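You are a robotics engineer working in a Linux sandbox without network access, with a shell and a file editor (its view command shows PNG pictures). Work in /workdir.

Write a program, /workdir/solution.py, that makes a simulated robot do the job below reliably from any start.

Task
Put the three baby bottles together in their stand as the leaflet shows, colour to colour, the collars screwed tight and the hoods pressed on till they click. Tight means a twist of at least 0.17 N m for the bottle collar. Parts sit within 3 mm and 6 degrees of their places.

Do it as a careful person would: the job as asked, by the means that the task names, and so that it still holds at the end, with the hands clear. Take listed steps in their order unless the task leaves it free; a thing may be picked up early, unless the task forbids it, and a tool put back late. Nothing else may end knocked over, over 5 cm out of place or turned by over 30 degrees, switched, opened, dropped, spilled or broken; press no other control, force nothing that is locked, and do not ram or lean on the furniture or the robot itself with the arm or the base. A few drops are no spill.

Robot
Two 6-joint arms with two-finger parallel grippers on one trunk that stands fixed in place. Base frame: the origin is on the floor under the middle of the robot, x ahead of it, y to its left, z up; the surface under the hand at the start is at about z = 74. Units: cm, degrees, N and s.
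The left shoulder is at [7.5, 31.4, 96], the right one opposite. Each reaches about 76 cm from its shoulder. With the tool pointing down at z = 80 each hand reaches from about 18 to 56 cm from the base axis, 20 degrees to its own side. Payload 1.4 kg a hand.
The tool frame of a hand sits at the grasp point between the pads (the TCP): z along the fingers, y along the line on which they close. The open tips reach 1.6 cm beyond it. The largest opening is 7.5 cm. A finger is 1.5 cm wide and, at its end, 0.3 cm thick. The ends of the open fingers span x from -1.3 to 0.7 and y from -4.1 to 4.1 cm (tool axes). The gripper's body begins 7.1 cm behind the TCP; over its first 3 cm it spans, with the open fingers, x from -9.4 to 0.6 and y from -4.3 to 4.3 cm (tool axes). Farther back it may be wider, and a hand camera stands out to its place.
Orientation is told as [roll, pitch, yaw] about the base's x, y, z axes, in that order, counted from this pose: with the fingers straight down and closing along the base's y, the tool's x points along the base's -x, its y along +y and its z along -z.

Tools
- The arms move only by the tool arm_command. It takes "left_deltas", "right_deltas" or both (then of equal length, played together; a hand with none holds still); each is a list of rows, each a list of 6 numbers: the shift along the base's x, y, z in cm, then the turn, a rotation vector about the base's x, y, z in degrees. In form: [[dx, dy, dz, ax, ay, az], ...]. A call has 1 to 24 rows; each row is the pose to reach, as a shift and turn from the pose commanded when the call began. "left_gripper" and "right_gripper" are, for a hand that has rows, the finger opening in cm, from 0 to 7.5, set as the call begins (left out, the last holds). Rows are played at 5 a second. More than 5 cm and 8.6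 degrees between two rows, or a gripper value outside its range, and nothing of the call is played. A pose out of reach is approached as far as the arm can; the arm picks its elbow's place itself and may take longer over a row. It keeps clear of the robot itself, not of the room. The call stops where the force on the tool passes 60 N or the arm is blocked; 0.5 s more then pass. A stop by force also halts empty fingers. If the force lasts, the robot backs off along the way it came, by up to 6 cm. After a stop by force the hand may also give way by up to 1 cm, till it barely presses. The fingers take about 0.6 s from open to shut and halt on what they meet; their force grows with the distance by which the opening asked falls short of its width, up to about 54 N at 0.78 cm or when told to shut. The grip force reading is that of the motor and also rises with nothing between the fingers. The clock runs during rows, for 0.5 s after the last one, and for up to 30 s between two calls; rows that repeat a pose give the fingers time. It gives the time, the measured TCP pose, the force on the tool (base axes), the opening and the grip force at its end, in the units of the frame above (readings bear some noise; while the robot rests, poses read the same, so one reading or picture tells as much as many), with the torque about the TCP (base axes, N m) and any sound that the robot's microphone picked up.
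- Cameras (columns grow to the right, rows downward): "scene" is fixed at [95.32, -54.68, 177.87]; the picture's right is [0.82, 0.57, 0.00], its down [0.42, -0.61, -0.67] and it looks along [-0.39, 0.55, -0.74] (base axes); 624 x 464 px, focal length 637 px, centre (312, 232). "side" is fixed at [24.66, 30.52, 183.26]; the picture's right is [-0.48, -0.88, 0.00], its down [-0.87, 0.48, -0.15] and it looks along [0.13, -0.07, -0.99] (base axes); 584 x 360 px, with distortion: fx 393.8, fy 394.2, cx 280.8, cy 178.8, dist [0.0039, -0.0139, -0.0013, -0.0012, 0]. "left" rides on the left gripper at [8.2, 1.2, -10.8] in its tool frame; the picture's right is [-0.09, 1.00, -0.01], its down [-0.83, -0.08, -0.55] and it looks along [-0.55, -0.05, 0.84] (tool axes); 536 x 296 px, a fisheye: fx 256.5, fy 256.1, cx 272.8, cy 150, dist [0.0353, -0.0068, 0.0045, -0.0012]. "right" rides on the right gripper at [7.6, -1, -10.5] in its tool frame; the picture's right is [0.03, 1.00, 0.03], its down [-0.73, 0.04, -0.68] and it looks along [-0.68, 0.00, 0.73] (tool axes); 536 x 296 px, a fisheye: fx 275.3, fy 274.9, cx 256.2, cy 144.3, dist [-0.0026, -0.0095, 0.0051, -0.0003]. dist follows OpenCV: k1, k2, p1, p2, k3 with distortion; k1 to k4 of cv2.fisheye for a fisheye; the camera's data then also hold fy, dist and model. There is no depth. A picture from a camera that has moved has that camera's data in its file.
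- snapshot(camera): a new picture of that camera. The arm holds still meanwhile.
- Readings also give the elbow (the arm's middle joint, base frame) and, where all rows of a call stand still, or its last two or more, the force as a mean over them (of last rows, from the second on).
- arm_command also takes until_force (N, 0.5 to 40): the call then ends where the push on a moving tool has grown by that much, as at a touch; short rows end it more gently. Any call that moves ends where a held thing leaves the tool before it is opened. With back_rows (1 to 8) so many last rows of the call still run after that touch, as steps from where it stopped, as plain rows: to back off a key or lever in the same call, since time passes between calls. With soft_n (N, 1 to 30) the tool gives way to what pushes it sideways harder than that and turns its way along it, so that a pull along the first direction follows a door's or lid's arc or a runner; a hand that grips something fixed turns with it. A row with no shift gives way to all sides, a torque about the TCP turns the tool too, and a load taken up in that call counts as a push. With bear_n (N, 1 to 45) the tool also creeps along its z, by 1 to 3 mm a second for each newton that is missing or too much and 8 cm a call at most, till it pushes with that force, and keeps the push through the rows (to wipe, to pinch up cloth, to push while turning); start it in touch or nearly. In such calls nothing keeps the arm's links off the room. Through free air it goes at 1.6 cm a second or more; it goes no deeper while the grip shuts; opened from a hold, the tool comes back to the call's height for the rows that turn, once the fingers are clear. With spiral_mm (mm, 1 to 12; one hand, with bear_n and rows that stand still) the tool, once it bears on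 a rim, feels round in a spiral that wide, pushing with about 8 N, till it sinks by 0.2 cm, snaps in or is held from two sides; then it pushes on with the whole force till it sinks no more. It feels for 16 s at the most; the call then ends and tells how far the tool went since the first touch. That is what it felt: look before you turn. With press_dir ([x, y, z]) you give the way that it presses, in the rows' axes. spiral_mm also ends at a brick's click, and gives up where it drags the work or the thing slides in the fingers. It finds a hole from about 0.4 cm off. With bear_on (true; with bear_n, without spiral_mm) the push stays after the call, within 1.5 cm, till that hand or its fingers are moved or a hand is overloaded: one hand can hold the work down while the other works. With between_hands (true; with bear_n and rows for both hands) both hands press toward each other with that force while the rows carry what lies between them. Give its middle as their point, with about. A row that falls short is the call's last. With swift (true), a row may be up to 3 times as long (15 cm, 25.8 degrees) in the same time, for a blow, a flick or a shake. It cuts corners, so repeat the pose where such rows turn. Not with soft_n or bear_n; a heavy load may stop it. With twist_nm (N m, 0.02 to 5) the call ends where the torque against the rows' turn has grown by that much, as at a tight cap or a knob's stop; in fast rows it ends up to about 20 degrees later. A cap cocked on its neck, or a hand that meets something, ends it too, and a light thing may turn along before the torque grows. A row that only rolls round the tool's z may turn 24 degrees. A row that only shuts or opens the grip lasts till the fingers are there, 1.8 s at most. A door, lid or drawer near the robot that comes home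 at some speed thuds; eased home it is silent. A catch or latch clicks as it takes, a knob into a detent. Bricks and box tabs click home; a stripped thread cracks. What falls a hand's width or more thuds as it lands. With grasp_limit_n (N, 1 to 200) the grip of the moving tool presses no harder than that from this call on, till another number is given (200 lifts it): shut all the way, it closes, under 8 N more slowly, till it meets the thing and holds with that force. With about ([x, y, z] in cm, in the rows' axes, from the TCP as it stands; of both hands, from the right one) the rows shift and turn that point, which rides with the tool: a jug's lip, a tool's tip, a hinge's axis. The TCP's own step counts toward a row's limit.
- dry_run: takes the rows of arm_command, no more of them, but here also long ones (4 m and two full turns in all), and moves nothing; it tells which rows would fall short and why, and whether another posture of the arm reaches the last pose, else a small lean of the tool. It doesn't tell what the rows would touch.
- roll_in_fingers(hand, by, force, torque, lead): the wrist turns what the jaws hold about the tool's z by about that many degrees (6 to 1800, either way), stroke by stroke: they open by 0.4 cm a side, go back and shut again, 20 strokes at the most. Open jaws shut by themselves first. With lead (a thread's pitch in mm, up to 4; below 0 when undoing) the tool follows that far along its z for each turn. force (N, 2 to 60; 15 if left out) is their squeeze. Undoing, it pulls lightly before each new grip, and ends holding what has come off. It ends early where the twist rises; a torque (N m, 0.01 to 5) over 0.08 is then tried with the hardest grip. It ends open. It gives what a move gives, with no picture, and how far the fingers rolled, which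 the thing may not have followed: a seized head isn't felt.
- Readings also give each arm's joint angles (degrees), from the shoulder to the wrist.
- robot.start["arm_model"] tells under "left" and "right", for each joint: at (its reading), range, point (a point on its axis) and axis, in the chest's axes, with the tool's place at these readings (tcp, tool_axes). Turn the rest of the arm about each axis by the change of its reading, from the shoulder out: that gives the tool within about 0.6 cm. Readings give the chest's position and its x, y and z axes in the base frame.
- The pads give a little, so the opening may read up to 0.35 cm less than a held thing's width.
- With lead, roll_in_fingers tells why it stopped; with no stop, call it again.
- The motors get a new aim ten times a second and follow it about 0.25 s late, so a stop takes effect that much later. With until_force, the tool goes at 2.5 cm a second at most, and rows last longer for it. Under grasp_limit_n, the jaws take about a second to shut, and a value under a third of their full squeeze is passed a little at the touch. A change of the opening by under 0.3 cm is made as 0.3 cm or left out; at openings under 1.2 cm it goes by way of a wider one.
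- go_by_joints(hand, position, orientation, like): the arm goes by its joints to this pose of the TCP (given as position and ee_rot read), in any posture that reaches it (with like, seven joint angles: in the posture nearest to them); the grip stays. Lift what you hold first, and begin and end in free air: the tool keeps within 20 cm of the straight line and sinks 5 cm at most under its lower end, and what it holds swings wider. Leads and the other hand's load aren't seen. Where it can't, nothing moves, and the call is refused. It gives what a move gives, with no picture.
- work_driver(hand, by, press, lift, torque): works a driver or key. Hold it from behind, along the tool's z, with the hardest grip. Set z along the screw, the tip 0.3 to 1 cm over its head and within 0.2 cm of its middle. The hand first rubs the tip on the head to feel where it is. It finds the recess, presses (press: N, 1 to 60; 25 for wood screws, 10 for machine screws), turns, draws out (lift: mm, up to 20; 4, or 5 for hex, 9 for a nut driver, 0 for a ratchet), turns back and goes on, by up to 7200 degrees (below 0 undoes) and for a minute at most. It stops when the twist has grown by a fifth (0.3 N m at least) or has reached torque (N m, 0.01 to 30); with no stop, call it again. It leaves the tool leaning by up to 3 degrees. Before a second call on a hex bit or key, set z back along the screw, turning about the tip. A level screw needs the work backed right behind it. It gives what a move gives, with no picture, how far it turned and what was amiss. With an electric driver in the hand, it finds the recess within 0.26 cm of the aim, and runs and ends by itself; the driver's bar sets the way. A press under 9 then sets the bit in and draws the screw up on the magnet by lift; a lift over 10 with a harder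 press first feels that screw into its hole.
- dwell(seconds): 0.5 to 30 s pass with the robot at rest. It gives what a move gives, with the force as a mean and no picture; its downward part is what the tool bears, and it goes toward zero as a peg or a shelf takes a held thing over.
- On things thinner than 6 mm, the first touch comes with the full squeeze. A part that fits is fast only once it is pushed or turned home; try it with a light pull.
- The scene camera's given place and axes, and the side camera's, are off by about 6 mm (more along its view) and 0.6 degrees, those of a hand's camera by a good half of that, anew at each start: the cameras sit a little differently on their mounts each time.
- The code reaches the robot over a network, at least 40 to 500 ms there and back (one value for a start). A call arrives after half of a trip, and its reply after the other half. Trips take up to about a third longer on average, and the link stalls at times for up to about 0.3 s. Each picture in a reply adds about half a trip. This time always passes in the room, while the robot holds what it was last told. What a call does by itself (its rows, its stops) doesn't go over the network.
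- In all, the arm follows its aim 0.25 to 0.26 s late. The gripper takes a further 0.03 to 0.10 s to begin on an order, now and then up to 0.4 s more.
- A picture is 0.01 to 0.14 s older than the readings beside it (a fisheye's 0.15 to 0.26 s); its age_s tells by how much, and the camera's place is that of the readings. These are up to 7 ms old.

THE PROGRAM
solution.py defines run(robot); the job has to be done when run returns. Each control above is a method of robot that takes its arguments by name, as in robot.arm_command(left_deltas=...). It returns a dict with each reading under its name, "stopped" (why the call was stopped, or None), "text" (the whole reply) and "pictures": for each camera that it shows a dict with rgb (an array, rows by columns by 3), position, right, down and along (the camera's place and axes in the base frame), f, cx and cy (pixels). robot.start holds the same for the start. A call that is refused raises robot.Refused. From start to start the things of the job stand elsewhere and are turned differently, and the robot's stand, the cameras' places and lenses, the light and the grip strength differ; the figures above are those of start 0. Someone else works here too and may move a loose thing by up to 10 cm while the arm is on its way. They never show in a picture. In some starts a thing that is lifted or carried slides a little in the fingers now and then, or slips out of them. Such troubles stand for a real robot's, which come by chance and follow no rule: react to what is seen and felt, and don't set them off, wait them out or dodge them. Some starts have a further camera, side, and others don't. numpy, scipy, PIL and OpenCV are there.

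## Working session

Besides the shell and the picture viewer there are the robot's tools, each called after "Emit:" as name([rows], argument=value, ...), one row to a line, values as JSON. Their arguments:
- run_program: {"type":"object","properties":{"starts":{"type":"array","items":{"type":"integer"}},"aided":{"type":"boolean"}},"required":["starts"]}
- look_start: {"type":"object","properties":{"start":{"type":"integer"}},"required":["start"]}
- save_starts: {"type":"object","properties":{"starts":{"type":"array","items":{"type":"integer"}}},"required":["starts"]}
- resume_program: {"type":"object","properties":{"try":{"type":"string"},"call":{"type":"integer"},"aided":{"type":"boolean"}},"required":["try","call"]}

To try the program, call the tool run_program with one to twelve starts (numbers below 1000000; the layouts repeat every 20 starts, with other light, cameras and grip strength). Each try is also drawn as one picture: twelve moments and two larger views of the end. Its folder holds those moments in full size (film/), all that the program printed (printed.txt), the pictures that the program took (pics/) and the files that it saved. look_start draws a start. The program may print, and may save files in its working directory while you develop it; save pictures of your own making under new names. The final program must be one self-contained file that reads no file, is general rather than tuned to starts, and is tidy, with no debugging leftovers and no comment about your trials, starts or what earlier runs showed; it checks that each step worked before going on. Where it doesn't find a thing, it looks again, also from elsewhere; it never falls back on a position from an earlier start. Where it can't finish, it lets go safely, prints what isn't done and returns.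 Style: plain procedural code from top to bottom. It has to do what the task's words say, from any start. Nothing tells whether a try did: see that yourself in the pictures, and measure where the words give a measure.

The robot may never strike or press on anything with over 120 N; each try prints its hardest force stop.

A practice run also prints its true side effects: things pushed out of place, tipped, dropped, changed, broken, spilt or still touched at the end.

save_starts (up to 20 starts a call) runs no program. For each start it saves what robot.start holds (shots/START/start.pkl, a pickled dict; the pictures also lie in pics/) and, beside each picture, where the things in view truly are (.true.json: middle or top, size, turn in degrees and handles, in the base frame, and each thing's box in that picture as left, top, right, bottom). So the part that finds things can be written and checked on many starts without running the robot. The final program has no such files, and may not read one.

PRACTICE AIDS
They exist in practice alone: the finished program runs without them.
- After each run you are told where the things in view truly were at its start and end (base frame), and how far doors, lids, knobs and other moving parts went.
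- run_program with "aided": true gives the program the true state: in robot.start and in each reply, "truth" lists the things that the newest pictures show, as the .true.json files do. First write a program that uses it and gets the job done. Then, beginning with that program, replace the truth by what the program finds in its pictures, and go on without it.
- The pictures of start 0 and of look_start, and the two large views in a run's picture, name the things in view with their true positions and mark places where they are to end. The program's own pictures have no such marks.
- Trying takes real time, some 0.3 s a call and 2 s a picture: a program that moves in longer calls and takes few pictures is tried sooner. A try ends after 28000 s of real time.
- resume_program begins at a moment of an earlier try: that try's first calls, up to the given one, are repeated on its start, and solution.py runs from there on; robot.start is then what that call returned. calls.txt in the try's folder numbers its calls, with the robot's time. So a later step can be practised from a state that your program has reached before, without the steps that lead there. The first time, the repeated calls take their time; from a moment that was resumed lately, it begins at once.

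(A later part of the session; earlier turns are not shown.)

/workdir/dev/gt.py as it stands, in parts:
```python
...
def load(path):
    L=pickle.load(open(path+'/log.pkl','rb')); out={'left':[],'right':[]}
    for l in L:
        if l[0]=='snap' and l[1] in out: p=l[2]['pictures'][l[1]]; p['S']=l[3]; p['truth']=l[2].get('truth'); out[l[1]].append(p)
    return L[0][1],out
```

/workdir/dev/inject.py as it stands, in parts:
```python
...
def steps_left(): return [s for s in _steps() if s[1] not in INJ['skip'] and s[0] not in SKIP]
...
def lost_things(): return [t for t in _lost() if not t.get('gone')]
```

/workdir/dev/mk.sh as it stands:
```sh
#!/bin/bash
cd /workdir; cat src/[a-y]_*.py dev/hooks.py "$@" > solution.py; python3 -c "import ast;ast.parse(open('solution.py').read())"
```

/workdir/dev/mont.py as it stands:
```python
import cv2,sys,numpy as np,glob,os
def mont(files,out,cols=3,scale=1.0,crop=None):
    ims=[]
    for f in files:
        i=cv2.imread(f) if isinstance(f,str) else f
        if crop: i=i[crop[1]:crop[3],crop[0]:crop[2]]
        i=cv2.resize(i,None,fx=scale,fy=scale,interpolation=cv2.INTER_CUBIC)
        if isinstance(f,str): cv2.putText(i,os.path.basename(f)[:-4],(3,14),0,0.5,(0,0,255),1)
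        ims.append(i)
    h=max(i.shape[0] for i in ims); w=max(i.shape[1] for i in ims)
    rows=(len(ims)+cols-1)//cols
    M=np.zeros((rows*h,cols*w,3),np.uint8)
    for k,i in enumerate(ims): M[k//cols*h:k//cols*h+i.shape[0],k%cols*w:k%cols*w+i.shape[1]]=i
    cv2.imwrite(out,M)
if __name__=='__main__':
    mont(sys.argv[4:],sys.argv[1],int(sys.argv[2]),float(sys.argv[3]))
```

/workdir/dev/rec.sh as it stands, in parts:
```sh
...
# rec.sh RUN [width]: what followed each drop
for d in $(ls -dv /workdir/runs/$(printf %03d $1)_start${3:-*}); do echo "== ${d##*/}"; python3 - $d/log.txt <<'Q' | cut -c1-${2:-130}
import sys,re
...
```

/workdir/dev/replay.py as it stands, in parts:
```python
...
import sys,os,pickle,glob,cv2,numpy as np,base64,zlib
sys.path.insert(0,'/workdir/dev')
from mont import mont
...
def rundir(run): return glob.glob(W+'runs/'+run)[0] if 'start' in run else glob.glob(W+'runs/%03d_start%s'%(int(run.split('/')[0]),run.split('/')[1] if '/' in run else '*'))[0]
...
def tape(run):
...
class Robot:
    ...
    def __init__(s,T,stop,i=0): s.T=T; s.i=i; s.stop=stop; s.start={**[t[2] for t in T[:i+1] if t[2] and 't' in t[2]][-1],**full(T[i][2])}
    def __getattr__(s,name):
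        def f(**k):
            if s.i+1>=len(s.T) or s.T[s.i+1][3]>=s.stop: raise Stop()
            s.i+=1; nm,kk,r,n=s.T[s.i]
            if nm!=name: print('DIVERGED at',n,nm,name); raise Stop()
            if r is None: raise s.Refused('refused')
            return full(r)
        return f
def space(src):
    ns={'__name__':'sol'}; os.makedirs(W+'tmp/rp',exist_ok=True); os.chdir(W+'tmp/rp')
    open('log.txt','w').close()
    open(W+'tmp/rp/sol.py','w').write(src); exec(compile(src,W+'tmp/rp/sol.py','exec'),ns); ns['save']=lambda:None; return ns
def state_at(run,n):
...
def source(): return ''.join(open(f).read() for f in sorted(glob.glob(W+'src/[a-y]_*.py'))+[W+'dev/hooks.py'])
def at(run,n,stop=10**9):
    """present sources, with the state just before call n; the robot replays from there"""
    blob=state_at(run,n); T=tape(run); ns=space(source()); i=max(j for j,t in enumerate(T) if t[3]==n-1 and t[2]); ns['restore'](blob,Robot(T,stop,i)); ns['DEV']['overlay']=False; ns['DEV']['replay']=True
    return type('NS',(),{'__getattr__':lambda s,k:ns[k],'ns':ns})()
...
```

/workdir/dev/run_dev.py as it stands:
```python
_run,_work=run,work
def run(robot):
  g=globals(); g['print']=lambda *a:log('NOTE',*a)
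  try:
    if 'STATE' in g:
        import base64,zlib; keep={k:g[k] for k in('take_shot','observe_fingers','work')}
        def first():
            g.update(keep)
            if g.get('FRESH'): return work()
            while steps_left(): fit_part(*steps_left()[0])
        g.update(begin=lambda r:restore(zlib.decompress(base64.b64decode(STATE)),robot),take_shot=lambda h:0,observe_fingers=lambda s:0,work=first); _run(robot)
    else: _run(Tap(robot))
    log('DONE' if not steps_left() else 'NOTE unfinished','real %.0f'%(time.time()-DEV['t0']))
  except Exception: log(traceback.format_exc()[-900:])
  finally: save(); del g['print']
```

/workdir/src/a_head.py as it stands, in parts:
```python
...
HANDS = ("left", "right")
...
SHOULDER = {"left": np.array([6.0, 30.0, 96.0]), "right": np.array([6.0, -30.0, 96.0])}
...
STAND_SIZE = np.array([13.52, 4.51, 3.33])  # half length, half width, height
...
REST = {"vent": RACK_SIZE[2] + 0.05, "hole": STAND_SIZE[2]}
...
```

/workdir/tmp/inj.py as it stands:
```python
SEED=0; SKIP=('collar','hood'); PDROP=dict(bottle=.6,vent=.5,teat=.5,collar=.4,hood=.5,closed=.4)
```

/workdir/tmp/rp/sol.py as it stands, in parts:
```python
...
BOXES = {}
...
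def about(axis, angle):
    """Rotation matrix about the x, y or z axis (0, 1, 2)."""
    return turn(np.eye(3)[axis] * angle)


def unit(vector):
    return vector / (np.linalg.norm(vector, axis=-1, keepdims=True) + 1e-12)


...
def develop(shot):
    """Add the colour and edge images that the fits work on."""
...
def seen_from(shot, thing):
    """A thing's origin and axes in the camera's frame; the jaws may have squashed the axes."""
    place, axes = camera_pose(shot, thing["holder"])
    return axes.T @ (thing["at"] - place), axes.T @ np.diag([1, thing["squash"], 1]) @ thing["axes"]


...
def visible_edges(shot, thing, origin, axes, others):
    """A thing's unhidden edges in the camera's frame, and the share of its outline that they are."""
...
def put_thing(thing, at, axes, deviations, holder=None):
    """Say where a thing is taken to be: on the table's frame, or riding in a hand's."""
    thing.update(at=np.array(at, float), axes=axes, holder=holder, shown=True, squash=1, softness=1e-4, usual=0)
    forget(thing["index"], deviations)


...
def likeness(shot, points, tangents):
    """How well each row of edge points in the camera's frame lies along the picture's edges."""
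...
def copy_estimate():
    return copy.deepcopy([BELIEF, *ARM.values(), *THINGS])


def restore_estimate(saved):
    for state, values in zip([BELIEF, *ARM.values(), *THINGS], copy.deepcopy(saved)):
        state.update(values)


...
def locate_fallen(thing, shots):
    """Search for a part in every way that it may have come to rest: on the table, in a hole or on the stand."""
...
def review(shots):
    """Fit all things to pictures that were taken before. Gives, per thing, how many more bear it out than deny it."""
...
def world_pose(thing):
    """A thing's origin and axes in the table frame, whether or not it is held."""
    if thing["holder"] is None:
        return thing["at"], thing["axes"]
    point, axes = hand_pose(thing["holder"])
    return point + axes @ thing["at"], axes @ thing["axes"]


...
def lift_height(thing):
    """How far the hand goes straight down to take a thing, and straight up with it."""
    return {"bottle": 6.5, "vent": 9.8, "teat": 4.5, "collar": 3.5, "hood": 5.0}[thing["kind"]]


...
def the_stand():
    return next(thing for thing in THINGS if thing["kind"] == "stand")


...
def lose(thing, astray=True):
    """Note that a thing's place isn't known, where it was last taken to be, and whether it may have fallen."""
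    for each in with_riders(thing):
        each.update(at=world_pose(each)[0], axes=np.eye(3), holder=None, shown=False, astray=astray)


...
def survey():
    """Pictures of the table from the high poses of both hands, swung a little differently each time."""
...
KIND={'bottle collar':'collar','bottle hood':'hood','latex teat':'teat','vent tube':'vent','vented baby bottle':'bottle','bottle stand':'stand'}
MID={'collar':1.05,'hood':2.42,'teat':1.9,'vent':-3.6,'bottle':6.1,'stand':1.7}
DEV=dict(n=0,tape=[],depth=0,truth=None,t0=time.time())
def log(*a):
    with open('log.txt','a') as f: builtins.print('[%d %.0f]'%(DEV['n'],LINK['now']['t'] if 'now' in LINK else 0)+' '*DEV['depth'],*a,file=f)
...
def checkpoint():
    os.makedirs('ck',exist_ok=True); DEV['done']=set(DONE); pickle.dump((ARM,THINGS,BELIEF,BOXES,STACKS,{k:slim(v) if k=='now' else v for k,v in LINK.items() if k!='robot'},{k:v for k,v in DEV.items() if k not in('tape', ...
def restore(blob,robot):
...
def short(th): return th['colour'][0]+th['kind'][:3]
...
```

```bash
cd /workdir && export OMP_NUM_THREADS=1 && cat > dev/fall_prep.py <<'E'
import sys,time; sys.path.insert(0,'/workdir/dev')
from replay import *
import re
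run=sys.argv[1]; d=rundir(run)
n=int(re.findall(r'\[(\d+) \d+\] survey',open(d+'/log.txt').read())[-1])
s=at(run,n+1); ns=s.ns
shots=s.survey()
for k in [k for k in s.BOXES if k[0]=='x']: del s.BOXES[k]
truth=[t for _,k,r,i in tape(run) if r and k.get('camera')=='scene' for t in [r['truth']]][-1]
truth=[t for t in truth if t['name'] in s.KIND]
z0=s.DEV['z0']; out=[]
s.review(shots)
for kind in ('bottle','vent','hood','collar','teat'):
    L=[t for t in truth if s.KIND[t['name']]==kind]
    if len(L)!=3: print('only',len(L),kind)
    for th,t in zip([x for x in s.THINGS if x['kind']==kind],L):
        c=np.array(t['centre'])-z0*s.UP; tilt=np.radians(t['tilt']); th['true']=(c,t['tilt'])
        if c[2]<0: s.lose(th); continue
        best=[]
        for h in np.radians(np.arange(0,360,4 if np.sin(tilt)>.1 else 360)):
            A=s.about(2,h)@s.about(1,tilt); tr={**th,'at':c-A[:,2]*s.MID[kind],'axes':A,'squash':1,'holder':None}; sc=0
            for sh in shots:
                o,a=s.seen_from(sh,tr)
                if s.unit(o)[2]<.4: continue
                p,tg,_,share=s.visible_edges(sh,tr,o,a,[])
                if len(p)>14: sc+=share*(s.likeness(sh,p[None],tg[None])[0]-.05)
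            best.append((sc,h,tr))
        sc,h,tr=max(best,key=lambda b:b[0]); s.put_thing(th,tr['at'],tr['axes'],[.1,.1,.05,.02,.02,.05]); th['true']+=(tr['axes'][:,2],)
        print(s.short(th),c,t['tilt'],'yaw',t['yaw'],'head %.0f score %.1f'%(np.degrees(h),sc))
print(s.review(shots))
s.checkpoint(); blob=open('ck/%d.pkl'%s.DEV['n'],'rb').read()
for sh in shots:
    for k in [k for k in sh if k in('lab','smooth','grain') or isinstance(k,tuple)]: del sh[k]
pickle.dump((blob,shots,tape(run)[0][2]),open(W+'tmp/fall_%s.pkl'%run.replace('/','_'),'wb'))
E
sed -i "s#os.makedirs(W+'tmp/rp',exist_ok=True); os.chdir(W+'tmp/rp')#RP=W+'tmp/rp'+os.environ.get('RP',''); os.makedirs(RP,exist_ok=True); os.chdir(RP)#; s#open(W+'tmp/rp/sol.py','w').write(src); exec(compile(src,W+'tmp/rp/sol.py'#open(RP+'/sol.py','w').write(src); exec(compile(src,RP+'/sol.py'#" dev/replay.py
(for s in 4 5 6; do RP=a python3 dev/fall_prep.py 39/$s; done > tmp/fa.txt 2>&1 &  for s in 7 9 10; do RP=b python3 dev/fall_prep.py 39/$s; done > tmp/fb.txt 2>&1; wait); head -40 tmp/fa.txt; tail -3 tmp/fb.txt
```

```text
gbot [38.6 38.6  2.6] 90 yaw 150.0 head 240 score 3.0
pbot [47.2 28.   5.9] 91 yaw -152.0 head 288 score 2.6
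gven [54.  50.   6.5] 0 yaw 22.0 head 0 score 1.4
yven [54.2 42.1  1.2] 81 yaw 41.0 head 324 score 2.6
pven [45.6 59.9  6.5] 0 yaw 137.0 head 0 score 3.0
ghoo [34.8  6.9  2.4] 0 yaw -51.0 head 0 score 1.6
yhoo [45.9 10.   2.4] 103 yaw 45.0 head 288 score 5.3
phoo [51.4 -3.2  2.4] 0 yaw -87.0 head 0 score 3.8
gcol [ 41.8 -17.2   1.1] 0 yaw -103.0 head 0 score 5.2
ycol [55.4 16.3  1.1] 180 yaw -80.0 head 0 score 6.3
pcol [37.5 -0.7  1.1] 0 yaw -99.0 head 0 score 5.0
ttea [31.4 14.1  1.1] 111 yaw 3.0 head 236 score 1.7
ttea [30.2 19.4  1.1] 111 yaw 19.0 head 248 score 3.0
ttea [39.6  5.1  1.9] 0 yaw -37.0 head 0 score 1.3
[14. 15. 15. 16. 15. 17. 13. 13. 16. 16.  0. 12.  5. -2. 12. 15.]
gbot [44.  21.4  6.9] 0 yaw 167.0 head 0 score 4.6
ybot [34.4 43.3  2.5] 90 yaw 121.0 head 212 score 6.3
pbot [36.6 36.6  6.1] 0 yaw -60.0 head 0 score 6.9
gven [55.3 46.6  1.2] 81 yaw 144.0 head 56 score 0.1
yven [52.8 30.3  1.2] 81 yaw -72.0 head 140 score 5.7
pven [47.3 40.8  6.4] 0 yaw -146.0 head 0 score 2.9
ghoo [ 50.8 -24.    2.3] 103 yaw -64.0 head 92 score 8.3
yhoo [40.3 -7.5  2.3] 102 yaw -53.0 head 168 score 9.2
phoo [37.8 -2.7  2.3] 91 yaw -109.0 head 340 score 7.4
gcol [ 37.1 -21.2   1. ] 180 yaw 163.0 head 0 score 6.9
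ycol [34.6  7.7  1. ] 0 yaw -110.0 head 0 score 9.5
pcol [ 32.3 -19.3   1. ] 0 yaw 21.0 head 0 score 6.9
ttea [43.9 14.3  1.8] 111 yaw -55.0 head 16 score 0.8
ttea [28.3 -6.6  1.9] 0 yaw -118.0 head 0 score 6.2
ttea [ 35.1 -10.1   1.1] 111 yaw 95.0 head 228 score 6.3
[12. 14. 11. 14. 14. 14.  9. 11. 13. 11. 15. 16.  2. 12.  7. 15.]
gbot [24.6 55.8  2.5] 90 yaw -42.0 head 228 score 3.4
ybot [36.9 30.1  6.1] 0 yaw -74.0 head 0 score 5.4
pbot [42.5 29.3  6.1] 0 yaw -120.0 head 0 score 3.4
gven [54.1 52.7  6.4] 0 yaw -31.0 head 0 score 2.1
yven [49.7 29.2  4.6] 81 yaw 147.0 head 44 score 2.6
pven [50.9 37.7  4.9] 0 yaw -91.0 head 0 score 1.6
yhoo [34.5 -6.   2.4] 0 yaw -108.0 head 0 score 5.8
phoo [52.4  3.9  2.4] 180 yaw -130.0 head 0 score 6.6
gcol [42.6 -8.8  1. ] 0 yaw -79.0 head 0 score 8.5
ttea [30.4 -1.9  1.9] 0 yaw -61.0 head 0 score 3.1
ttea [43.4 21.7  5.3] 0 yaw -79.0 head 0 score 1.9
[13. 16. 11. 16.  2.  8. 12. 13. 10. 12. 13. 12.  9. 12.  5. 17.]
```

```bash
cd /workdir && export OMP_NUM_THREADS=1 && cat > dev/fall_eval.py <<'E'
import sys,time,re; sys.path.insert(0,'/workdir/dev')
from replay import *
V=[a[1:] for a in sys.argv if a[0]=='+']
for run in [a for a in sys.argv[1:] if a[0]!='+']:
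    blob,shots,start=pickle.load(open(W+'tmp/fall_%s.pkl'%run.replace('/','_'),'rb'))
    ns=space(source()); ns['restore'](blob,type('R',(),dict(start=start,Refused=Exception))()); s=type('NS',(),{'__getattr__':lambda s,k:ns[k]})(); s.DEV['replay']=True
    for sh in shots: s.develop(sh)
    keep=s.copy_estimate()
    for th in s.THINGS:
        if 'true' not in th or (V and s.short(th) not in V): continue
        c,tilt=th['true'][:2]
        if tilt==0 and c[2]>0 and abs(c[2]-s.MID[th['kind']]-s.REST.get(th['kind'],0))<.3: continue
        open('log.txt','w').close(); t=time.time(); s.lose(th); s.locate_fallen(th,shots); L=open('log.txt').read()
        sc=sorted(map(float,re.findall(r'score (\S+)',L)))[::-1][:3]
        if th['shown']:
            e=np.linalg.norm(th['at']+th['axes'][:,2]*s.MID[th['kind']]-c); a=np.degrees(np.arccos(min(1,th['axes'][:,2]@th['true'][2]))) if c[2]>0 else 99
            res=('ok' if e<.8 and a<15 else 'WRONG')+' %.1f %.0f'%(e,a)
        else: res='MISSED' if c[2]>0 else 'gone'
        print(run,s.short(th),np.round(c,0),tilt,res,sc,'%.0fs'%(time.time()-t))
        if V: print(L)
        s.restore_estimate(keep)
E
cat > dev/fall_all.sh <<'E'
export OMP_NUM_THREADS=1; cd /workdir
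RP=a python3 dev/fall_eval.py 39/4 39/5 39/6 > tmp/fa.txt 2>&1 & RP=b python3 dev/fall_eval.py 39/7 39/9 39/10 > tmp/fb.txt 2>&1; wait; cat tmp/fa.txt tmp/fb.txt | tr -s ' '
E
bash dev/fall_all.sh
```

```text
Still running in the background as job /tmp/bash_jobs.1000/e20c32108712 (pid 11285).
```

```bash
cat /tmp/bash_jobs.1000/e20c32108712/stdout
```

```text
39/4 ycol [55. 16. 1.] 180 ok 0.1 0 [4.5, 3.69, 1.88] 10s
39/4 yhoo [46. 10. 2.] 103 ok 0.1 12 [4.71, 3.13, 0.93] 16s
39/4 ttea [31. 14. 1.] 111 WRONG 0.2 19 [3.34, 2.25, 1.57] 18s
39/4 ttea [30. 19. 1.] 111 ok 0.2 9 [4.12, 2.25, 1.72] 18s
39/4 gbot [39. 39. 3.] 90 ok 0.1 0 [3.0, 1.78, 1.02] 24s
39/4 ybot [-70. 51. -68.] 0 gone [1.02, 0.97, 0.86] 28s
39/4 pbot [47. 28. 6.] 91 ok 0.2 12 [2.95, 0.6, 0.52] 24s
39/4 yven [54. 42. 1.] 81 ok 0.3 12 [2.26, 0.72, 0.62] 33s
39/5 gcol [ 37. -21. 1.] 180 ok 0.2 0 [4.16, 3.39, 1.78] 12s
39/5 ghoo [ 51. -24. 2.] 103 ok 0.1 2 [3.96, 2.04, 1.91] 13s
39/5 yhoo [40. -8. 2.] 102 ok 0.2 1 [4.63, 2.26, 1.83] 20s
39/5 phoo [38. -3. 2.] 91 ok 0.1 14 [3.56, 1.66, 1.64] 10s
39/5 ttea [44. 14. 2.] 111 WRONG 19.3 37 [1.82, 1.37, 1.07] 16s
39/5 ttea [ 35. -10. 1.] 111 ok 0.1 0 [3.58, 1.82, 1.07] 15s
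39/5 gbot [44. 21. 7.] 0 ok 0.1 0 [2.76, 0.63, 0.6] 24s
39/5 ybot [34. 43. 2.] 90 ok 0.1 2 [4.05, 0.94, 0.88] 35s
39/5 gven [55. 47. 1.] 81 MISSED [0.93, 0.84, 0.8] 17s
39/5 yven [53. 30. 1.] 81 ok 0.1 2 [3.48, 1.31, 1.1] 32s
39/6 ycol [48. 6. 1.] 180 ok 0.2 0 [5.1, 3.87, 2.91] 13s
39/6 ghoo [ 33. 91. -72.] 103 WRONG 81.1 99 [1.44, 1.3, 1.07] 11s
39/6 phoo [52. 4. 2.] 180 ok 0.2 0 [4.18, 2.97, 2.61] 12s
39/6 ttea [36. 2. 1.] 111 ok 0.1 6 [4.17, 2.14, 1.03] 18s
39/6 ttea [42. 4. 1.] 111 ok 0.2 0 [4.34, 2.48, 1.03] 18s
39/6 gbot [25. 56. 2.] 90 ok 0.1 0 [3.19, 1.92, 0.68] 11s
39/6 yven [50. 29. 5.] 81 ok 0.1 4 [2.12, 1.07, 1.02] 35s
39/6 pven [51. 38. 5.] 0 WRONG 52.0 81 [0.92, 0.68, 0.5] 15s
39/7 ycol [22. 11. 1.] 180 WRONG 26.6 90 [2.07, 1.76, 1.66] 15s
39/7 ghoo [50. 15. 6.] 0 ok 0.2 0 [4.49, 3.65, 3.14] 12s
39/7 yhoo [69. 17. 2.] 102 WRONG 0.3 58 [4.69, 1.91, 1.75] 16s
39/7 phoo [56. -4. 2.] 103 WRONG 0.2 152 [4.73, 3.14, 3.07] 15s
39/7 ttea [-23. 68. -73.] 111 WRONG 101.7 99 [2.27, 1.44, 1.21] 15s
39/7 ttea [33. -2. 1.] 111 WRONG 0.2 132 [3.08, 2.27, 1.44] 15s
39/7 gbot [25. 36. 3.] 90 WRONG 0.4 172 [2.64, 0.79, 0.72] 16s
39/7 ybot [34. 20. 3.] 90 WRONG 0.4 178 [3.08, 0.79, 0.75] 35s
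39/7 pbot [31. 10. 3.] 90 WRONG 0.2 166 [3.25, 0.95, 0.81] 19s
39/7 yven [40. 31. 1.] 81 WRONG 0.4 153 [3.9, 1.18, 1.03] 31s
39/9 gcol [41. 10. 4.] 0 ok 0.3 0 [4.33, 3.76, 2.14] 13s
39/9 pcol [ 42. -10. 2.] 37 WRONG 0.1 113 [2.41, 2.19, 1.46] 13s
39/9 ghoo [40. -3. 2.] 102 WRONG 0.3 21 [3.25, 2.13, 1.77] 15s
39/9 yhoo [47. 15. 4.] 56 WRONG 2.1 56 [2.28, 0.89, 0.77] 11s
39/9 ttea [36. -2. 1.] 111 ok 0.3 2 [2.62, 1.51, 1.41] 15s
39/9 gbot [57. 11. 2.] 90 ok 0.3 4 [2.02, 1.89, 0.43] 28s
39/9 ybot [36. 36. 2.] 90 ok 0.3 4 [2.78, 0.57, 0.5] 27s
39/9 pbot [26. 50. 2.] 91 ok 0.3 6 [2.78, 0.6, 0.6] 19s
39/9 gven [53. 47. 15.] 0 MISSED [0.83, 0.83, 0.81] 20s
39/9 yven [29. 24. 1.] 81 ok 0.4 4 [2.68, 1.59, 0.83] 33s
39/9 pven [63. 28. 1.] 81 ok 0.2 8 [2.61, 0.67, 0.65] 16s
39/10 ghoo [60. 5. 2.] 103 WRONG 0.2 18 [3.95, 3.1, 2.74] 13s
39/10 yhoo [76. -2. 2.] 103 WRONG 38.9 104 [1.59, 1.45, 1.16] 12s
39/10 phoo [ 37. -12. 2.] 103 WRONG 0.1 151 [4.73, 2.87, 2.21] 13s
39/10 ttea [43. 22. 5.] 0 ok 0.1 0 [3.36, 1.22, 0.93] 18s
39/10 gbot [36. 60. 2.] 90 ok 0.2 4 [3.65, 0.77, 0.48] 20s
39/10 ybot [44. 42. 2.] 90 ok 0.3 8 [3.36, 0.78, 0.75] 30s
39/10 pbot [28. 34. 2.] 90 ok 0.3 2 [3.01, 1.34, 0.63] 35s
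39/10 gven [55. 52. 1.] 81 ok 0.6 4 [2.35, 2.06, 1.24] 27s
39/10 yven [45. 33. 4.] 111 MISSED [1.54, 0.9, 0.87] 36s
39/10 pven [56. 40. 1.] 81 ok 0.2 6 [3.45, 1.02, 0.89] 27s
```

```bash
cd /workdir && export OMP_NUM_THREADS=1 && python3 - <<'E'
import sys; sys.path.insert(0,'/workdir/dev'); from ed import Ed
with Ed('e_find') as e:
    e.rep('''    peaks = (strength == cv2.dilate(strength, np.ones((9, 9)))) & (strength > 0.15)
    over = np.all(np.abs((cells - the_stand()["at"]) @ the_stand()["axes"])[:, :2] < STAND_SIZE[:2] + (2 if on_stand else -2), 1)
    return [(strength.flat[k], *cells[k, :2]) for k in np.flatnonzero(peaks.ravel() & (over == on_stand))]
''','''    peaks = (strength == cv2.dilate(strength, np.ones((9, 9)))) & (strength > 0.15)
    outside = (np.abs((cells - the_stand()["at"]) @ the_stand()["axes"]) - STAND_SIZE)[:, :2].max(1)
    away = np.min([np.linalg.norm((cells - SHOULDER[hand])[:, :2], axis=1) for hand in HANDS], axis=0)
    possible = (outside < 2 if on_stand else outside > -2) & (away < REACH)
    return [(strength.flat[k], *cells[k, :2]) for k in np.flatnonzero(peaks.ravel() & possible)]
''')
    e.rep('''sorted(leads)[-10:]]''','''sorted(leads)[-14:]]''')
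    e.rep('''    for _, at, axes in sorted(fits, key=lambda fit: -fit[0])[:3]:''','''    for score, at, axes in sorted(fits, key=lambda fit: -fit[0])[:3]:''')
    e.rep('''        if votes > 1:
            return put_whole''','''        if votes > 1 and score > 1.5:
            return put_whole''')
with Ed('a_head') as e:
    e.rep('''TOOL_DOWN = ''','''REACH = 60  # from under a shoulder, along the table
TOOL_DOWN = ''')
with Ed('f_plan') as e:
    e.fn('lift_height','''def lift_height(thing):
    """How far the hand goes straight down to take a thing, and straight up with it."""
    if abs(world_pose(thing)[1][2, 2]) < 0.5:
        return 4.5
    return {"bottle": 6.5, "vent": 9.8, "teat": 4.5, "collar": 3.5, "hood": 5.0}[thing["kind"]]
''')
E
cat src/c_move.py | sed -n 1,200p
```

```text
# ================================================================ moving

def take_reading(reply):
    """Note the newest reading, and follow each joint's play and drift."""
    LINK["now"] = reply
    LINK["clicked"] |= any(sound in str(reply.get("heard")) for sound in ("snap", "click"))
    for hand, arm in ARM.items():
        axes = Rotation.from_euler("xyz", reply[hand + "_ee_rot"], degrees=True).as_matrix()
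        q = inverse(hand, np.array(reply[hand + "_position"], float), axes @ TOOL_DOWN)
        if q is None:
            continue
        step = q - arm["q"]
        step[np.abs(step) < np.radians(0.02)] = 0
        arm["q"] = q
        arm["play"] = np.clip(arm["play"] - step / PLAY_WIDTH, -1, 1)
        keep = np.exp(-np.sqrt(np.abs(step) / np.radians(8)))
        rows = arm["index"][DRIFT]
        cov = BELIEF["cov"]
        arm["cal"][DRIFT] *= keep
        cov[rows] *= keep[:, None]
        cov[:, rows] *= keep
        cov[rows, rows] += (1 - keep ** 2) * CALIBRATION_SD[DRIFT] ** 2


def jaw_width(hand):
    return LINK["now"][hand + "_gripper_width"]


def wrench(hand):
    return np.r_[LINK["now"][hand + "_force"], LINK["now"][hand + "_moment"]]


def anchor(hand):
    """After a call that ended early: make the motors aim at the very pose that they read."""
    now, robot = LINK["now"], LINK["robot"]
    ARM[hand]["aim"] = ARM[hand]["q"]
    try:
        take_reading(robot.go_by_joints(hand=hand, position=now[hand + "_position"],
                                        orientation=now[hand + "_ee_rot"], like=now[hand + "_joint angles"]))
    except robot.Refused:
        pass


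def play_aims(hand, aims, opening=None, **options):
    """Send the motors' aim through these joint angles, one row each."""
    arm = ARM[hand]
    for first in range(0, len(aims), 24):
        part = aims[first:first + 24]
        point, axes = forward(hand, arm["aim"])
        rows = []
        for aim in part:
            row_point, row_axes = forward(hand, aim)
            rows.append(np.r_[row_point - point, np.degrees(turn_vector(row_axes @ axes.T))].tolist())
        order = {hand + "_deltas": rows, **options}
        if opening is not None:
            order[hand + "_gripper"] = float(opening)
        reply = LINK["robot"].arm_command(**order)
        take_reading(reply)
        arm["aim"] = np.array(part[-1])
        if reply["stopped"] or any("out of reach" in key for key in reply):
            for each in HANDS:
                anchor(each)
            raise Trouble(reply["stopped"] or "the %s arm fell short of a pose" % hand)


def in_rows(hand, waypoints, speed, start=None):
    """Rows from the present aim, or from start, through these joint angles, at most speed cm apart."""
    rows, last = [], ARM[hand]["aim"] if start is None else start
    for goal in waypoints:
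        count = 1
        while True:
            steps = np.linspace(last, goal, count + 1)
            poses = [forward(hand, q) for q in steps]
            worst = max(max(np.linalg.norm(b[0] - a[0]) / speed,
                            np.linalg.norm(turn_vector(b[1] @ a[1].T)) / np.radians(7.5))
                        for a, b in zip(poses, poses[1:]))
            if worst <= 1:
                break
            count = max(count + 1, int(count * worst))
        rows += list(steps[1:])
        last = goal
    return rows


def line_joints(hand, start, goal, spacing):
    """Joint angles along the straight line between two poses; None if it leaves the reach."""
    twist = turn_vector(goal[1] @ start[1].T)
    length = max(np.linalg.norm(goal[0] - start[0]) / spacing, np.linalg.norm(twist) / np.radians(6.5))
    count = max(1, int(np.ceil(length)))
    path = [joints_for(hand, start[0] + k * (goal[0] - start[0]), turn(k * twist) @ start[1],
                       0.03 if k == 1 else 0.01) for k in np.linspace(0, 1, count + 1)[1:]]
    return None if any(q is None for q in path) else path


def with_lead(hand, path, share=0.75):
    """Aims that lead each moving joint by its friction and its play, so that it keeps to the path."""
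    arm = ARM[hand]
    slack = arm["cal"][PLAY]
    last, side, aims = arm["q"] + slack * arm["play"], np.zeros(6), []
    for q in path:
        moves = np.abs(q - last) > np.radians(0.05)
        side = np.where(moves, np.sign(q - last), side)
        last = np.where(moves, q, last)
        aims.append(np.where(side == 0, arm["q"], q + side * (slack + share * DEAD_BAND)))
    return aims


def follow(hand, path, opening=None):
    play_aims(hand, in_rows(hand, with_lead(hand, path), 4.8), opening)


def eased_aim(hand):
    """The present aim, taken back so far that no joint is about to slip."""
    arm = ARM[hand]
    return arm["q"] + np.clip(arm["aim"] - arm["q"], -0.4 * DEAD_BAND, 0.4 * DEAD_BAND)


def settle(hand, point, axes, within, lever=PAD, movable=1):
    """Bring the point that rides at lever from the TCP to its place, by the fewest slips of the joints."""
    arm, goal = ARM[hand], joints_for(hand, point, axes, 0.0)
    if goal is None:
        return
    motion = jacobian(hand, goal).T
    effect = np.c_[(100 * motion[:, :3] + np.cross(motion[:, 3:], axes @ lever)) * [1, 1, 0.5], 2.5 * motion[:, 3:]]
    for nudge in range(14):
        slack = arm["cal"][PLAY]
        miss = (goal - arm["q"] - slack * arm["play"]) * movable
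        nearest = np.round((miss + slack * (np.sign(miss) + arm["play"])) / SLIP)
        slips = np.array(list(itertools.product(*({0, n - 1, n, n + 1} for n in nearest)))) * movable
        moves = slips * SLIP + slack * (np.clip(arm["play"] - slips * SLIP / PLAY_WIDTH, -1, 1) - arm["play"])
        best = slips[np.argmin(np.linalg.norm((moves - miss) @ effect, axis=1) + 0.012 * (slips != 0).sum(1))]
        if np.linalg.norm(miss @ effect) <= within * (1 + nudge / 12) or not best.any():
            return
        side = np.sign(best)
        lead = np.clip((arm["aim"] - arm["q"]) * side + 0.45 * SLIP, 0.85 * DEAD_BAND, 2.5 * DEAD_BAND)
        aim = np.where(best == 0, eased_aim(hand), arm["q"] + side * (lead - SLIP) + best * SLIP)
        play_aims(hand, in_rows(hand, [np.clip(aim, LOWER, UPPER)], 0.8))


def swung_up(hand, point, axes, height):
    """The pose from which the shoulder alone lowers the hand by this height to the given one."""
    q = joints_for(hand, point, axes)
    if q is None:
        raise Trouble("the %s hand cannot reach a pose" % hand)
    q = q + SHOULDER_ONLY * height / (100 * jacobian(hand, q)[2, 1])
    return true_hand(hand, ARM[hand]["cal"], q, weight_torques(hand, q), 0.0)


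def go(hand, point, axes, speed=3.5, within=None, opening=None, lever=PAD):
    """Move the hand in a straight line; with within, end that close to the pose."""
    path = line_joints(hand, hand_pose(hand), (point, axes), speed)
    if path is None:
        raise Trouble("the %s hand cannot reach a pose" % hand)
    follow(hand, path, opening)
    if within is not None:
        settle(hand, point, axes, within, lever)


def climb(hand, pose, height, spacing, pull=0):
    """Joint angles from a pose on, straight up by height and toward the shoulder by pull, and by more where the reach ends."""
    point, axes = pose
    inward, more, path = unit((SHOULDER[hand] - point) * [1, 1, 0]), 0, []
    for share in np.linspace(0, 1, 1 + int(np.ceil(np.hypot(height, pull) / spacing))):
        for trial in np.arange(more, more + 6, 0.4):
            q = joints_for(hand, point + share * height * UP + (share * pull + trial) * inward, axes, 0.01)
            if q is not None:
                more = trial
                path.append(q)
                break
    return path


def rise(hand, height):
    follow(hand, climb(hand, hand_pose(hand), height, 1.5)[1:])


def set_jaws(hand, opening, force=200):
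    """Open or shut the jaws. A soft part's first touch may end the call, which is then made again."""
    rows = 5 if opening else 8 if force >= 8 else 14
    for _ in range(3):
        try:
            return play_aims(hand, in_rows(hand, [eased_aim(hand)] * rows, 2.0), opening, grasp_limit_n=force)
        except Trouble:
            pass
    raise Trouble("the %s jaws do not come to rest" % hand)


def bearing_down(hand, q, force):
    """The aim that makes the hand at q push down with this force."""
    return q - jacobian(hand, q)[2] * force / STIFFNESS


def press(hand, force):
    """Push down where the hand is; a force of zero lets the arm relax."""
    play_aims(hand, in_rows(hand, [bearing_down(hand, ARM[hand]["q"], force)], 0.8))
```

```bash
cd /workdir && export OMP_NUM_THREADS=1 && python3 - <<'E'
import sys; sys.path.insert(0,'/workdir/dev'); from ed import Ed
with Ed('g_work') as e:
    e.rep('''                   "axes": about(2, yaw) @ about(1, stance)}''','''                   "axes": about(2, yaw) @ about(1, stance), "holder": None}''')
with Ed('h_job') as e:
    e.rep('failed.count(steps_left()[0]) < 9','failed.count(steps_left()[0]) < 12')
    e.rep('failed += steps_left()[:1]','failed += steps_left()[:1] * (3 if lost_things() else 1)')
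E
echo "SEED=0; SKIP=('hood',); PDROP=dict(closed=.3)" > tmp/inj.py; bash dev/mk.sh tmp/inj.py dev/inject.py dev/run_dev.py
```

```text
(no output)
```

Emit:
run_program(starts=[11,12,13,14], aided=true)

```text
start 11: the program ran to its end; ended at 1517 s after 1011 calls; force stops 0; side effects: none; picture: runs/040_start11/film.png
truly, at the start (base frame, cm): bottle stand middle [49.7, 20.5, 75.3], turned -80.0 degrees; vented baby bottle middle [41.0, 68.7, 79.7], turned -103.0 degrees; vent tube middle [54.8, 61.8, 80.1], turned -22.0 degrees; latex teat middle [32.4, -0.2, 75.5], turned -62.0 degrees; vented baby bottle middle [31.1, 35.8, 79.7], turned -83.0 degrees; vent tube middle [53.3, 48.9, 80.1], turned -76.0 degrees; latex teat middle [36.0, -11.3, 75.5], turned -101.0 degrees; vented baby bottle middle [35.0, 50.5, 79.7], turned -79.0 degrees; vent tube middle [54.0, 55.3, 80.1], turned 146.0 degrees; latex teat middle [42.4, 2.4, 75.5], turned -113.0 degrees; bottle collar middle [45.0, -7.3, 74.7], turned -91.0 degrees; bottle hood middle [33.6, -22.2, 76.1], turned -93.0 degrees; bottle collar middle [42.7, -20.7, 74.7], turned -114.0 degrees; bottle hood middle [56.9, -5.1, 76.1], turned -67.0 degrees; bottle collar middle [32.6, 12.2, 74.7], turned -104.0 degrees; bottle hood middle [52.4, -12.1, 76.1], turned -89.0 degrees
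truly, at the end (base frame, cm): bottle stand middle [50.2, 20.2, 75.3], turned -80.0 degrees; vented baby bottle middle [48.5, 28.6, 80.5], turned -160.0 degrees; vent tube middle [48.4, 28.6, 83.1], turned -63.0 degrees; latex teat middle [48.4, 28.6, 88.7], turned -19.0 degrees; vented baby bottle middle [51.2, 19.4, 80.9], turned -95.0 degrees; vent tube middle [51.9, 19.0, 83.4], turned -91.0 degrees; latex teat middle [51.7, 12.0, 88.7], turned -68.0 degrees; vented baby bottle middle [51.6, 11.9, 80.5], turned -136.0 degrees; vent tube middle [51.7, 11.9, 83.1], turned 101.0 degrees; latex teat middle [53.2, 18.0, 88.8], turned -68.0 degrees; bottle collar middle [48.5, 28.6, 86.3], turned 125.0 degrees; bottle hood middle [33.6, -22.2, 76.1], turned -93.0 degrees; bottle collar middle [52.6, 18.5, 86.5], turned 180.0 degrees; bottle hood middle [56.9, -5.1, 76.1], turned -67.0 degrees; bottle collar middle [51.6, 11.9, 86.3], turned 89.0 degrees; bottle hood middle [52.4, -12.1, 76.1], turned -89.0 degrees

start 12: the program ran to its end; ended at 1472 s after 1104 calls; force stops 0; side effects: none; picture: runs/040_start12/film.png
truly, at the start (base frame, cm): bottle stand middle [47.5, 20.5, 75.0], turned -131.0 degrees; vented baby bottle middle [25.8, 42.2, 79.4], turned -91.0 degrees; vent tube middle [44.3, 45.3, 79.7], turned -128.0 degrees; latex teat middle [52.1, 1.3, 75.2], turned -83.0 degrees; vented baby bottle middle [27.3, 51.5, 79.4], turned -84.0 degrees; vent tube middle [51.6, 56.1, 79.7], turned -3.0 degrees; latex teat middle [31.4, -8.2, 75.2], turned -98.0 degrees; vented baby bottle middle [31.6, 65.5, 79.4], turned -52.0 degrees; vent tube middle [47.9, 50.7, 79.7], turned -86.0 degrees; latex teat middle [29.8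, -19.7, 75.2], turned -55.0 degrees; bottle collar middle [42.5, -23.2, 74.3], turned -76.0 degrees; bottle hood middle [58.2, -8.0, 75.7], turned -54.0 degrees; bottle collar middle [38.3, -11.7, 74.3], turned -109.0 degrees; bottle hood middle [33.1, 6.0, 75.7], turned -88.0 degrees; bottle collar middle [39.0, -0.7, 74.3], turned -53.0 degrees; bottle hood middle [45.1, -10.4, 75.7], turned -96.0 degrees
truly, at the end (base frame, cm): bottle stand middle [47.3, 20.4, 75.0], turned -131.0 degrees; vented baby bottle middle [51.9, 29.9, 79.2], turned 9.0 degrees; vent tube middle [52.5, 27.4, 78.8], turned 14.0 degrees; latex teat middle [47.2, 20.4, 88.4], turned 22.0 degrees; vented baby bottle middle [47.1, 20.4, 80.2], turned 2.0 degrees; vent tube middle [47.2, 20.3, 82.7], turned 60.0 degrees; latex teat middle [53.7, 21.9, 78.3], turned -98.0 degrees; vented baby bottle middle [41.6, 13.9, 80.2], turned -111.0 degrees; vent tube middle [41.7, 13.9, 82.7], turned -106.0 degrees; latex teat middle [41.7, 13.9, 88.4], turned 12.0 degrees; bottle collar middle [53.1, 24.2, 78.7], turned 15.0 degrees; bottle hood middle [58.2, -8.0, 75.7], turned -54.0 degrees; bottle collar middle [47.1, 20.4, 86.0], turned -172.0 degrees; bottle hood middle [33.1, 6.0, 75.7], turned -88.0 degrees; bottle collar middle [41.6, 13.9, 86.0], turned 170.0 degrees; bottle hood middle [45.1, -10.4, 75.7], turned -96.0 degrees

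start 13: the program ran to its end; ended at 1047 s after 774 calls; force stops 0; side effects: pink bottle on the floor; pink vent on the floor; latex teat on the floor; pink collar on the floor; picture: runs/040_start13/film.png
truly, at the start (base frame, cm): bottle stand middle [47.6, 21.5, 74.9], turned -78.0 degrees; vented baby bottle middle [31.5, 35.0, 79.3], turned -111.0 degrees; vent tube middle [48.4, 48.0, 79.6], turned -8.0 degrees; latex teat middle [44.0, -1.5, 75.1], turned -91.0 degrees; vented baby bottle middle [34.6, 57.5, 79.3], turned -86.0 degrees; vent tube middle [51.1, 60.8, 79.6], turned 50.0 degrees; latex teat middle [31.8, -7.9, 75.1], turned -74.0 degrees; vented baby bottle middle [36.6, 46.9, 79.3], turned -48.0 degrees; vent tube middle [49.7, 54.4, 79.6], turned -66.0 degrees; latex teat middle [58.0, -1.8, 75.1], turned -89.0 degrees; bottle collar middle [41.3, -11.4, 74.2], turned -90.0 degrees; bottle hood middle [32.6, -19.9, 75.6], turned -97.0 degrees; bottle collar middle [36.2, 7.5, 74.2], turned -108.0 degrees; bottle hood middle [38.3, -0.9, 75.6], turned -68.0 degrees; bottle collar middle [40.3, -22.3, 74.2], turned -39.0 degrees; bottle hood middle [59.5, -17.5, 75.6], turned -103.0 degrees
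truly, at the end (base frame, cm): bottle stand middle [47.6, 21.5, 74.9], turned -78.0 degrees; vented baby bottle middle [45.8, 29.7, 80.1], turned -130.0 degrees; vent tube middle [45.8, 29.7, 82.6], turned -34.0 degrees; latex teat middle [47.5, 21.6, 88.3], turned -91.0 degrees; vented baby bottle middle [47.5, 21.5, 80.1], turned -160.0 degrees; vent tube middle [47.5, 21.6, 82.6], turned 0.0 degrees; latex teat middle [45.8, 29.8, 88.3], turned -11.0 degrees; vented baby bottle middle [10.8, 61.0, 1.7], turned -94.0 degrees; vent tube middle [13.3, 60.8, 1.5], turned -94.0 degrees; latex teat middle [19.0, 60.4, 1.5], turned -94.0 degrees; bottle collar middle [45.8, 29.7, 85.8], turned 134.0 degrees; bottle hood middle [32.6, -19.9, 75.6], turned -97.0 degrees; bottle collar middle [47.5, 21.5, 85.8], turned 111.0 degrees; bottle hood middle [38.3, -0.9, 75.6], turned -68.0 degrees; bottle hood middle [59.5, -17.5, 75.6], turned -103.0 degrees; drying stand middle [49.5, 54.4, 78.2], turned -102.0 degrees

start 14: the program ran to its end; ended at 1364 s after 970 calls; force stops 0; side effects: none; picture: runs/040_start14/film.png
truly, at the start (base frame, cm): bottle stand middle [51.5, 17.5, 76.5], turned -144.0 degrees; vented baby bottle middle [35.7, 49.1, 80.9], turned -93.0 degrees; vent tube middle [53.2, 56.0, 81.2], turned 155.0 degrees; latex teat middle [27.3, -5.8, 76.7], turned -101.0 degrees; vented baby bottle middle [40.1, 59.6, 80.9], turned -142.0 degrees; vent tube middle [52.3, 43.0, 81.2], turned 7.0 degrees; latex teat middle [28.4, -15.0, 76.7], turned -64.0 degrees; vented baby bottle middle [33.3, 25.1, 80.9], turned -46.0 degrees; vent tube middle [52.7, 49.5, 81.2], turned -70.0 degrees; latex teat middle [50.7, -20.4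, 76.7], turned -91.0 degrees; bottle collar middle [38.4, -19.8, 75.8], turned -79.0 degrees; bottle hood middle [60.6, -6.0, 77.2], turned -77.0 degrees; bottle collar middle [39.0, -4.7, 75.8], turned -81.0 degrees; bottle hood middle [48.8, -4.9, 77.2], turned -96.0 degrees; bottle collar middle [37.6, -12.0, 75.8], turned -69.0 degrees; bottle hood middle [31.1, -24.6, 77.2], turned -135.0 degrees
truly, at the end (base frame, cm): bottle stand middle [51.5, 17.5, 76.5], turned -144.0 degrees; vented baby bottle middle [58.4, 22.5, 81.7], turned -113.0 degrees; vent tube middle [58.4, 22.5, 84.2], turned 124.0 degrees; latex teat middle [58.4, 22.5, 89.9], turned -60.0 degrees; vented baby bottle middle [51.6, 17.4, 81.7], turned -157.0 degrees; vent tube middle [51.5, 17.4, 84.2], turned -7.0 degrees; latex teat middle [51.6, 17.4, 89.9], turned -7.0 degrees; vented baby bottle middle [44.8, 12.5, 81.7], turned 20.0 degrees; vent tube middle [44.8, 12.5, 84.2], turned -87.0 degrees; latex teat middle [44.7, 12.5, 89.9], turned 0.0 degrees; bottle collar middle [58.4, 22.5, 87.5], turned 169.0 degrees; bottle hood middle [60.6, -6.0, 77.2], turned -77.0 degrees; bottle collar middle [51.6, 17.4, 87.5], turned 156.0 degrees; bottle hood middle [48.8, -4.9, 77.2], turned -96.0 degrees; bottle collar middle [44.8, 12.5, 87.5], turned 171.0 degrees; bottle hood middle [31.1, -24.6, 77.2], turned -135.0 degrees
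```

```bash
cd /workdir && bash dev/rec.sh 40 150
```

```text
== 040_start11
456 ! the yellow collar is not where it was.
* 741 left closed pcol at [43.7 17.3 26.6 ]
782 -> pbot at [33.1 2.2 2.5] tilt 90.0 err [-0.6 0.0 -0.1] tt 94 [1.9, 0.8, 0.2]
782 pick right pbot 2.60 0.38
793 free_spot right pbot grip 115 stance 90 tilt 90 [31. 2. 2.5] yaw 67
799 pick left pbot 1.18 -0.73
807 ! stopped in row 2 (left hand): the arm was blocked (forearm on something outside).
849 pick left pbot 1.20 -0.66
870 SLID False 0.0->0.0 [0. 0. 0.] 0.0 pbot at [35.6 0.4 3.4] tilt 88.6 err [1.7 0.4 0.8] tt 94 inhand [4.6 0.0 8.2] 48.9
870 ! the pink bottle is not in the jaws.
912 -> pbot at [31.2 1.2 2.5] tilt 90.0 err [-0.4 0.2 -0.1] tt 94 [2.4, 0.7, 0.5]
912 pick left pbot 1.15 -0.66
949 check_seated pbot pink
1011 DONE real 2254
== 040_start12
* 431 left closed gcol at [49.6 26.9 24.6]
472 -> NOT FOUND [0.6, 0.5, 0.5]
552 NOTE GIVE UP ('bottle', 'green')
552 ! the green bottle cannot be found.
592 pick left ycol -0.41 0.38
* 711 left closed ycol at [42.8 20.0 23.7]
716 pick left ybot 0.02 0.17
726 ! the jaws did not shut on the yellow bottle.
808 -> ybot at [34.7 23.7 2.5] tilt 90.0 err [-0.8 -0.0 -0.0] tt 93 [2.0, 1.0, 0.5]
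808 pick left ybot 1.12 0.03
817 free_spot left ybot grip 95 stance 90 tilt 90 [29. 20. 2.5] yaw 52
823 pick left ybot 0.84 -0.66
871 check_seated ybot yellow
* 972 left closed pcol at [35.3 18.0 22.1]
1013 -> pbot at [35. 18.2 0. ] tilt 0.0 err [-1.1 -0.2 -0. ] tt 0 [2.2, 1.7, 0.3]
1013 pick left pbot -0.39 0.73
1044 check_seated pbot pink
1104 DONE real 2076
== 040_start13
* 652 left closed pcol at [35.0 22.0 27.6]
693 -> NOT FOUND [0.6, 0.5, -0.3]
773 NOTE GIVE UP ('bottle', 'pink')
773 ! the pink bottle cannot be found.
774 DONE real 1495
== 040_start14
* 439 left closed gcol at [38.0 21.4 29.9]
480 -> gbot at [37.3 33.1 2.5] tilt 90.0 err [1.4 0.3 0.0] tt 90 [3.0, 2.2, 2.0]
480 pick left gbot 0.08 0.38
492 free_spot left gbot grip 112 stance 90 tilt 90 [31. 34. 2.5] yaw -51
498 pick left gbot -0.89 -0.52
517 ! stopped in row 1 (left hand): the arm was blocked (forearm on something outside).
559 pick left gbot -0.89 -0.45
569 free_spot left gbot grip 64 stance 0 tilt 0 [37. 34. 0.] yaw -23
575 pick left gbot 0.12 0.73
587 SLID True 0.5->0.9 [0.2 -0.0 0.2] 0.1 gbot at [59.4 22.6 4.8] tilt 0.7 err [1.2 0.0 -0.0] tt 1 inhand [5.5 -0. 6.9] 42.2
603 check_seated gbot green
970 DONE real 2072
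```

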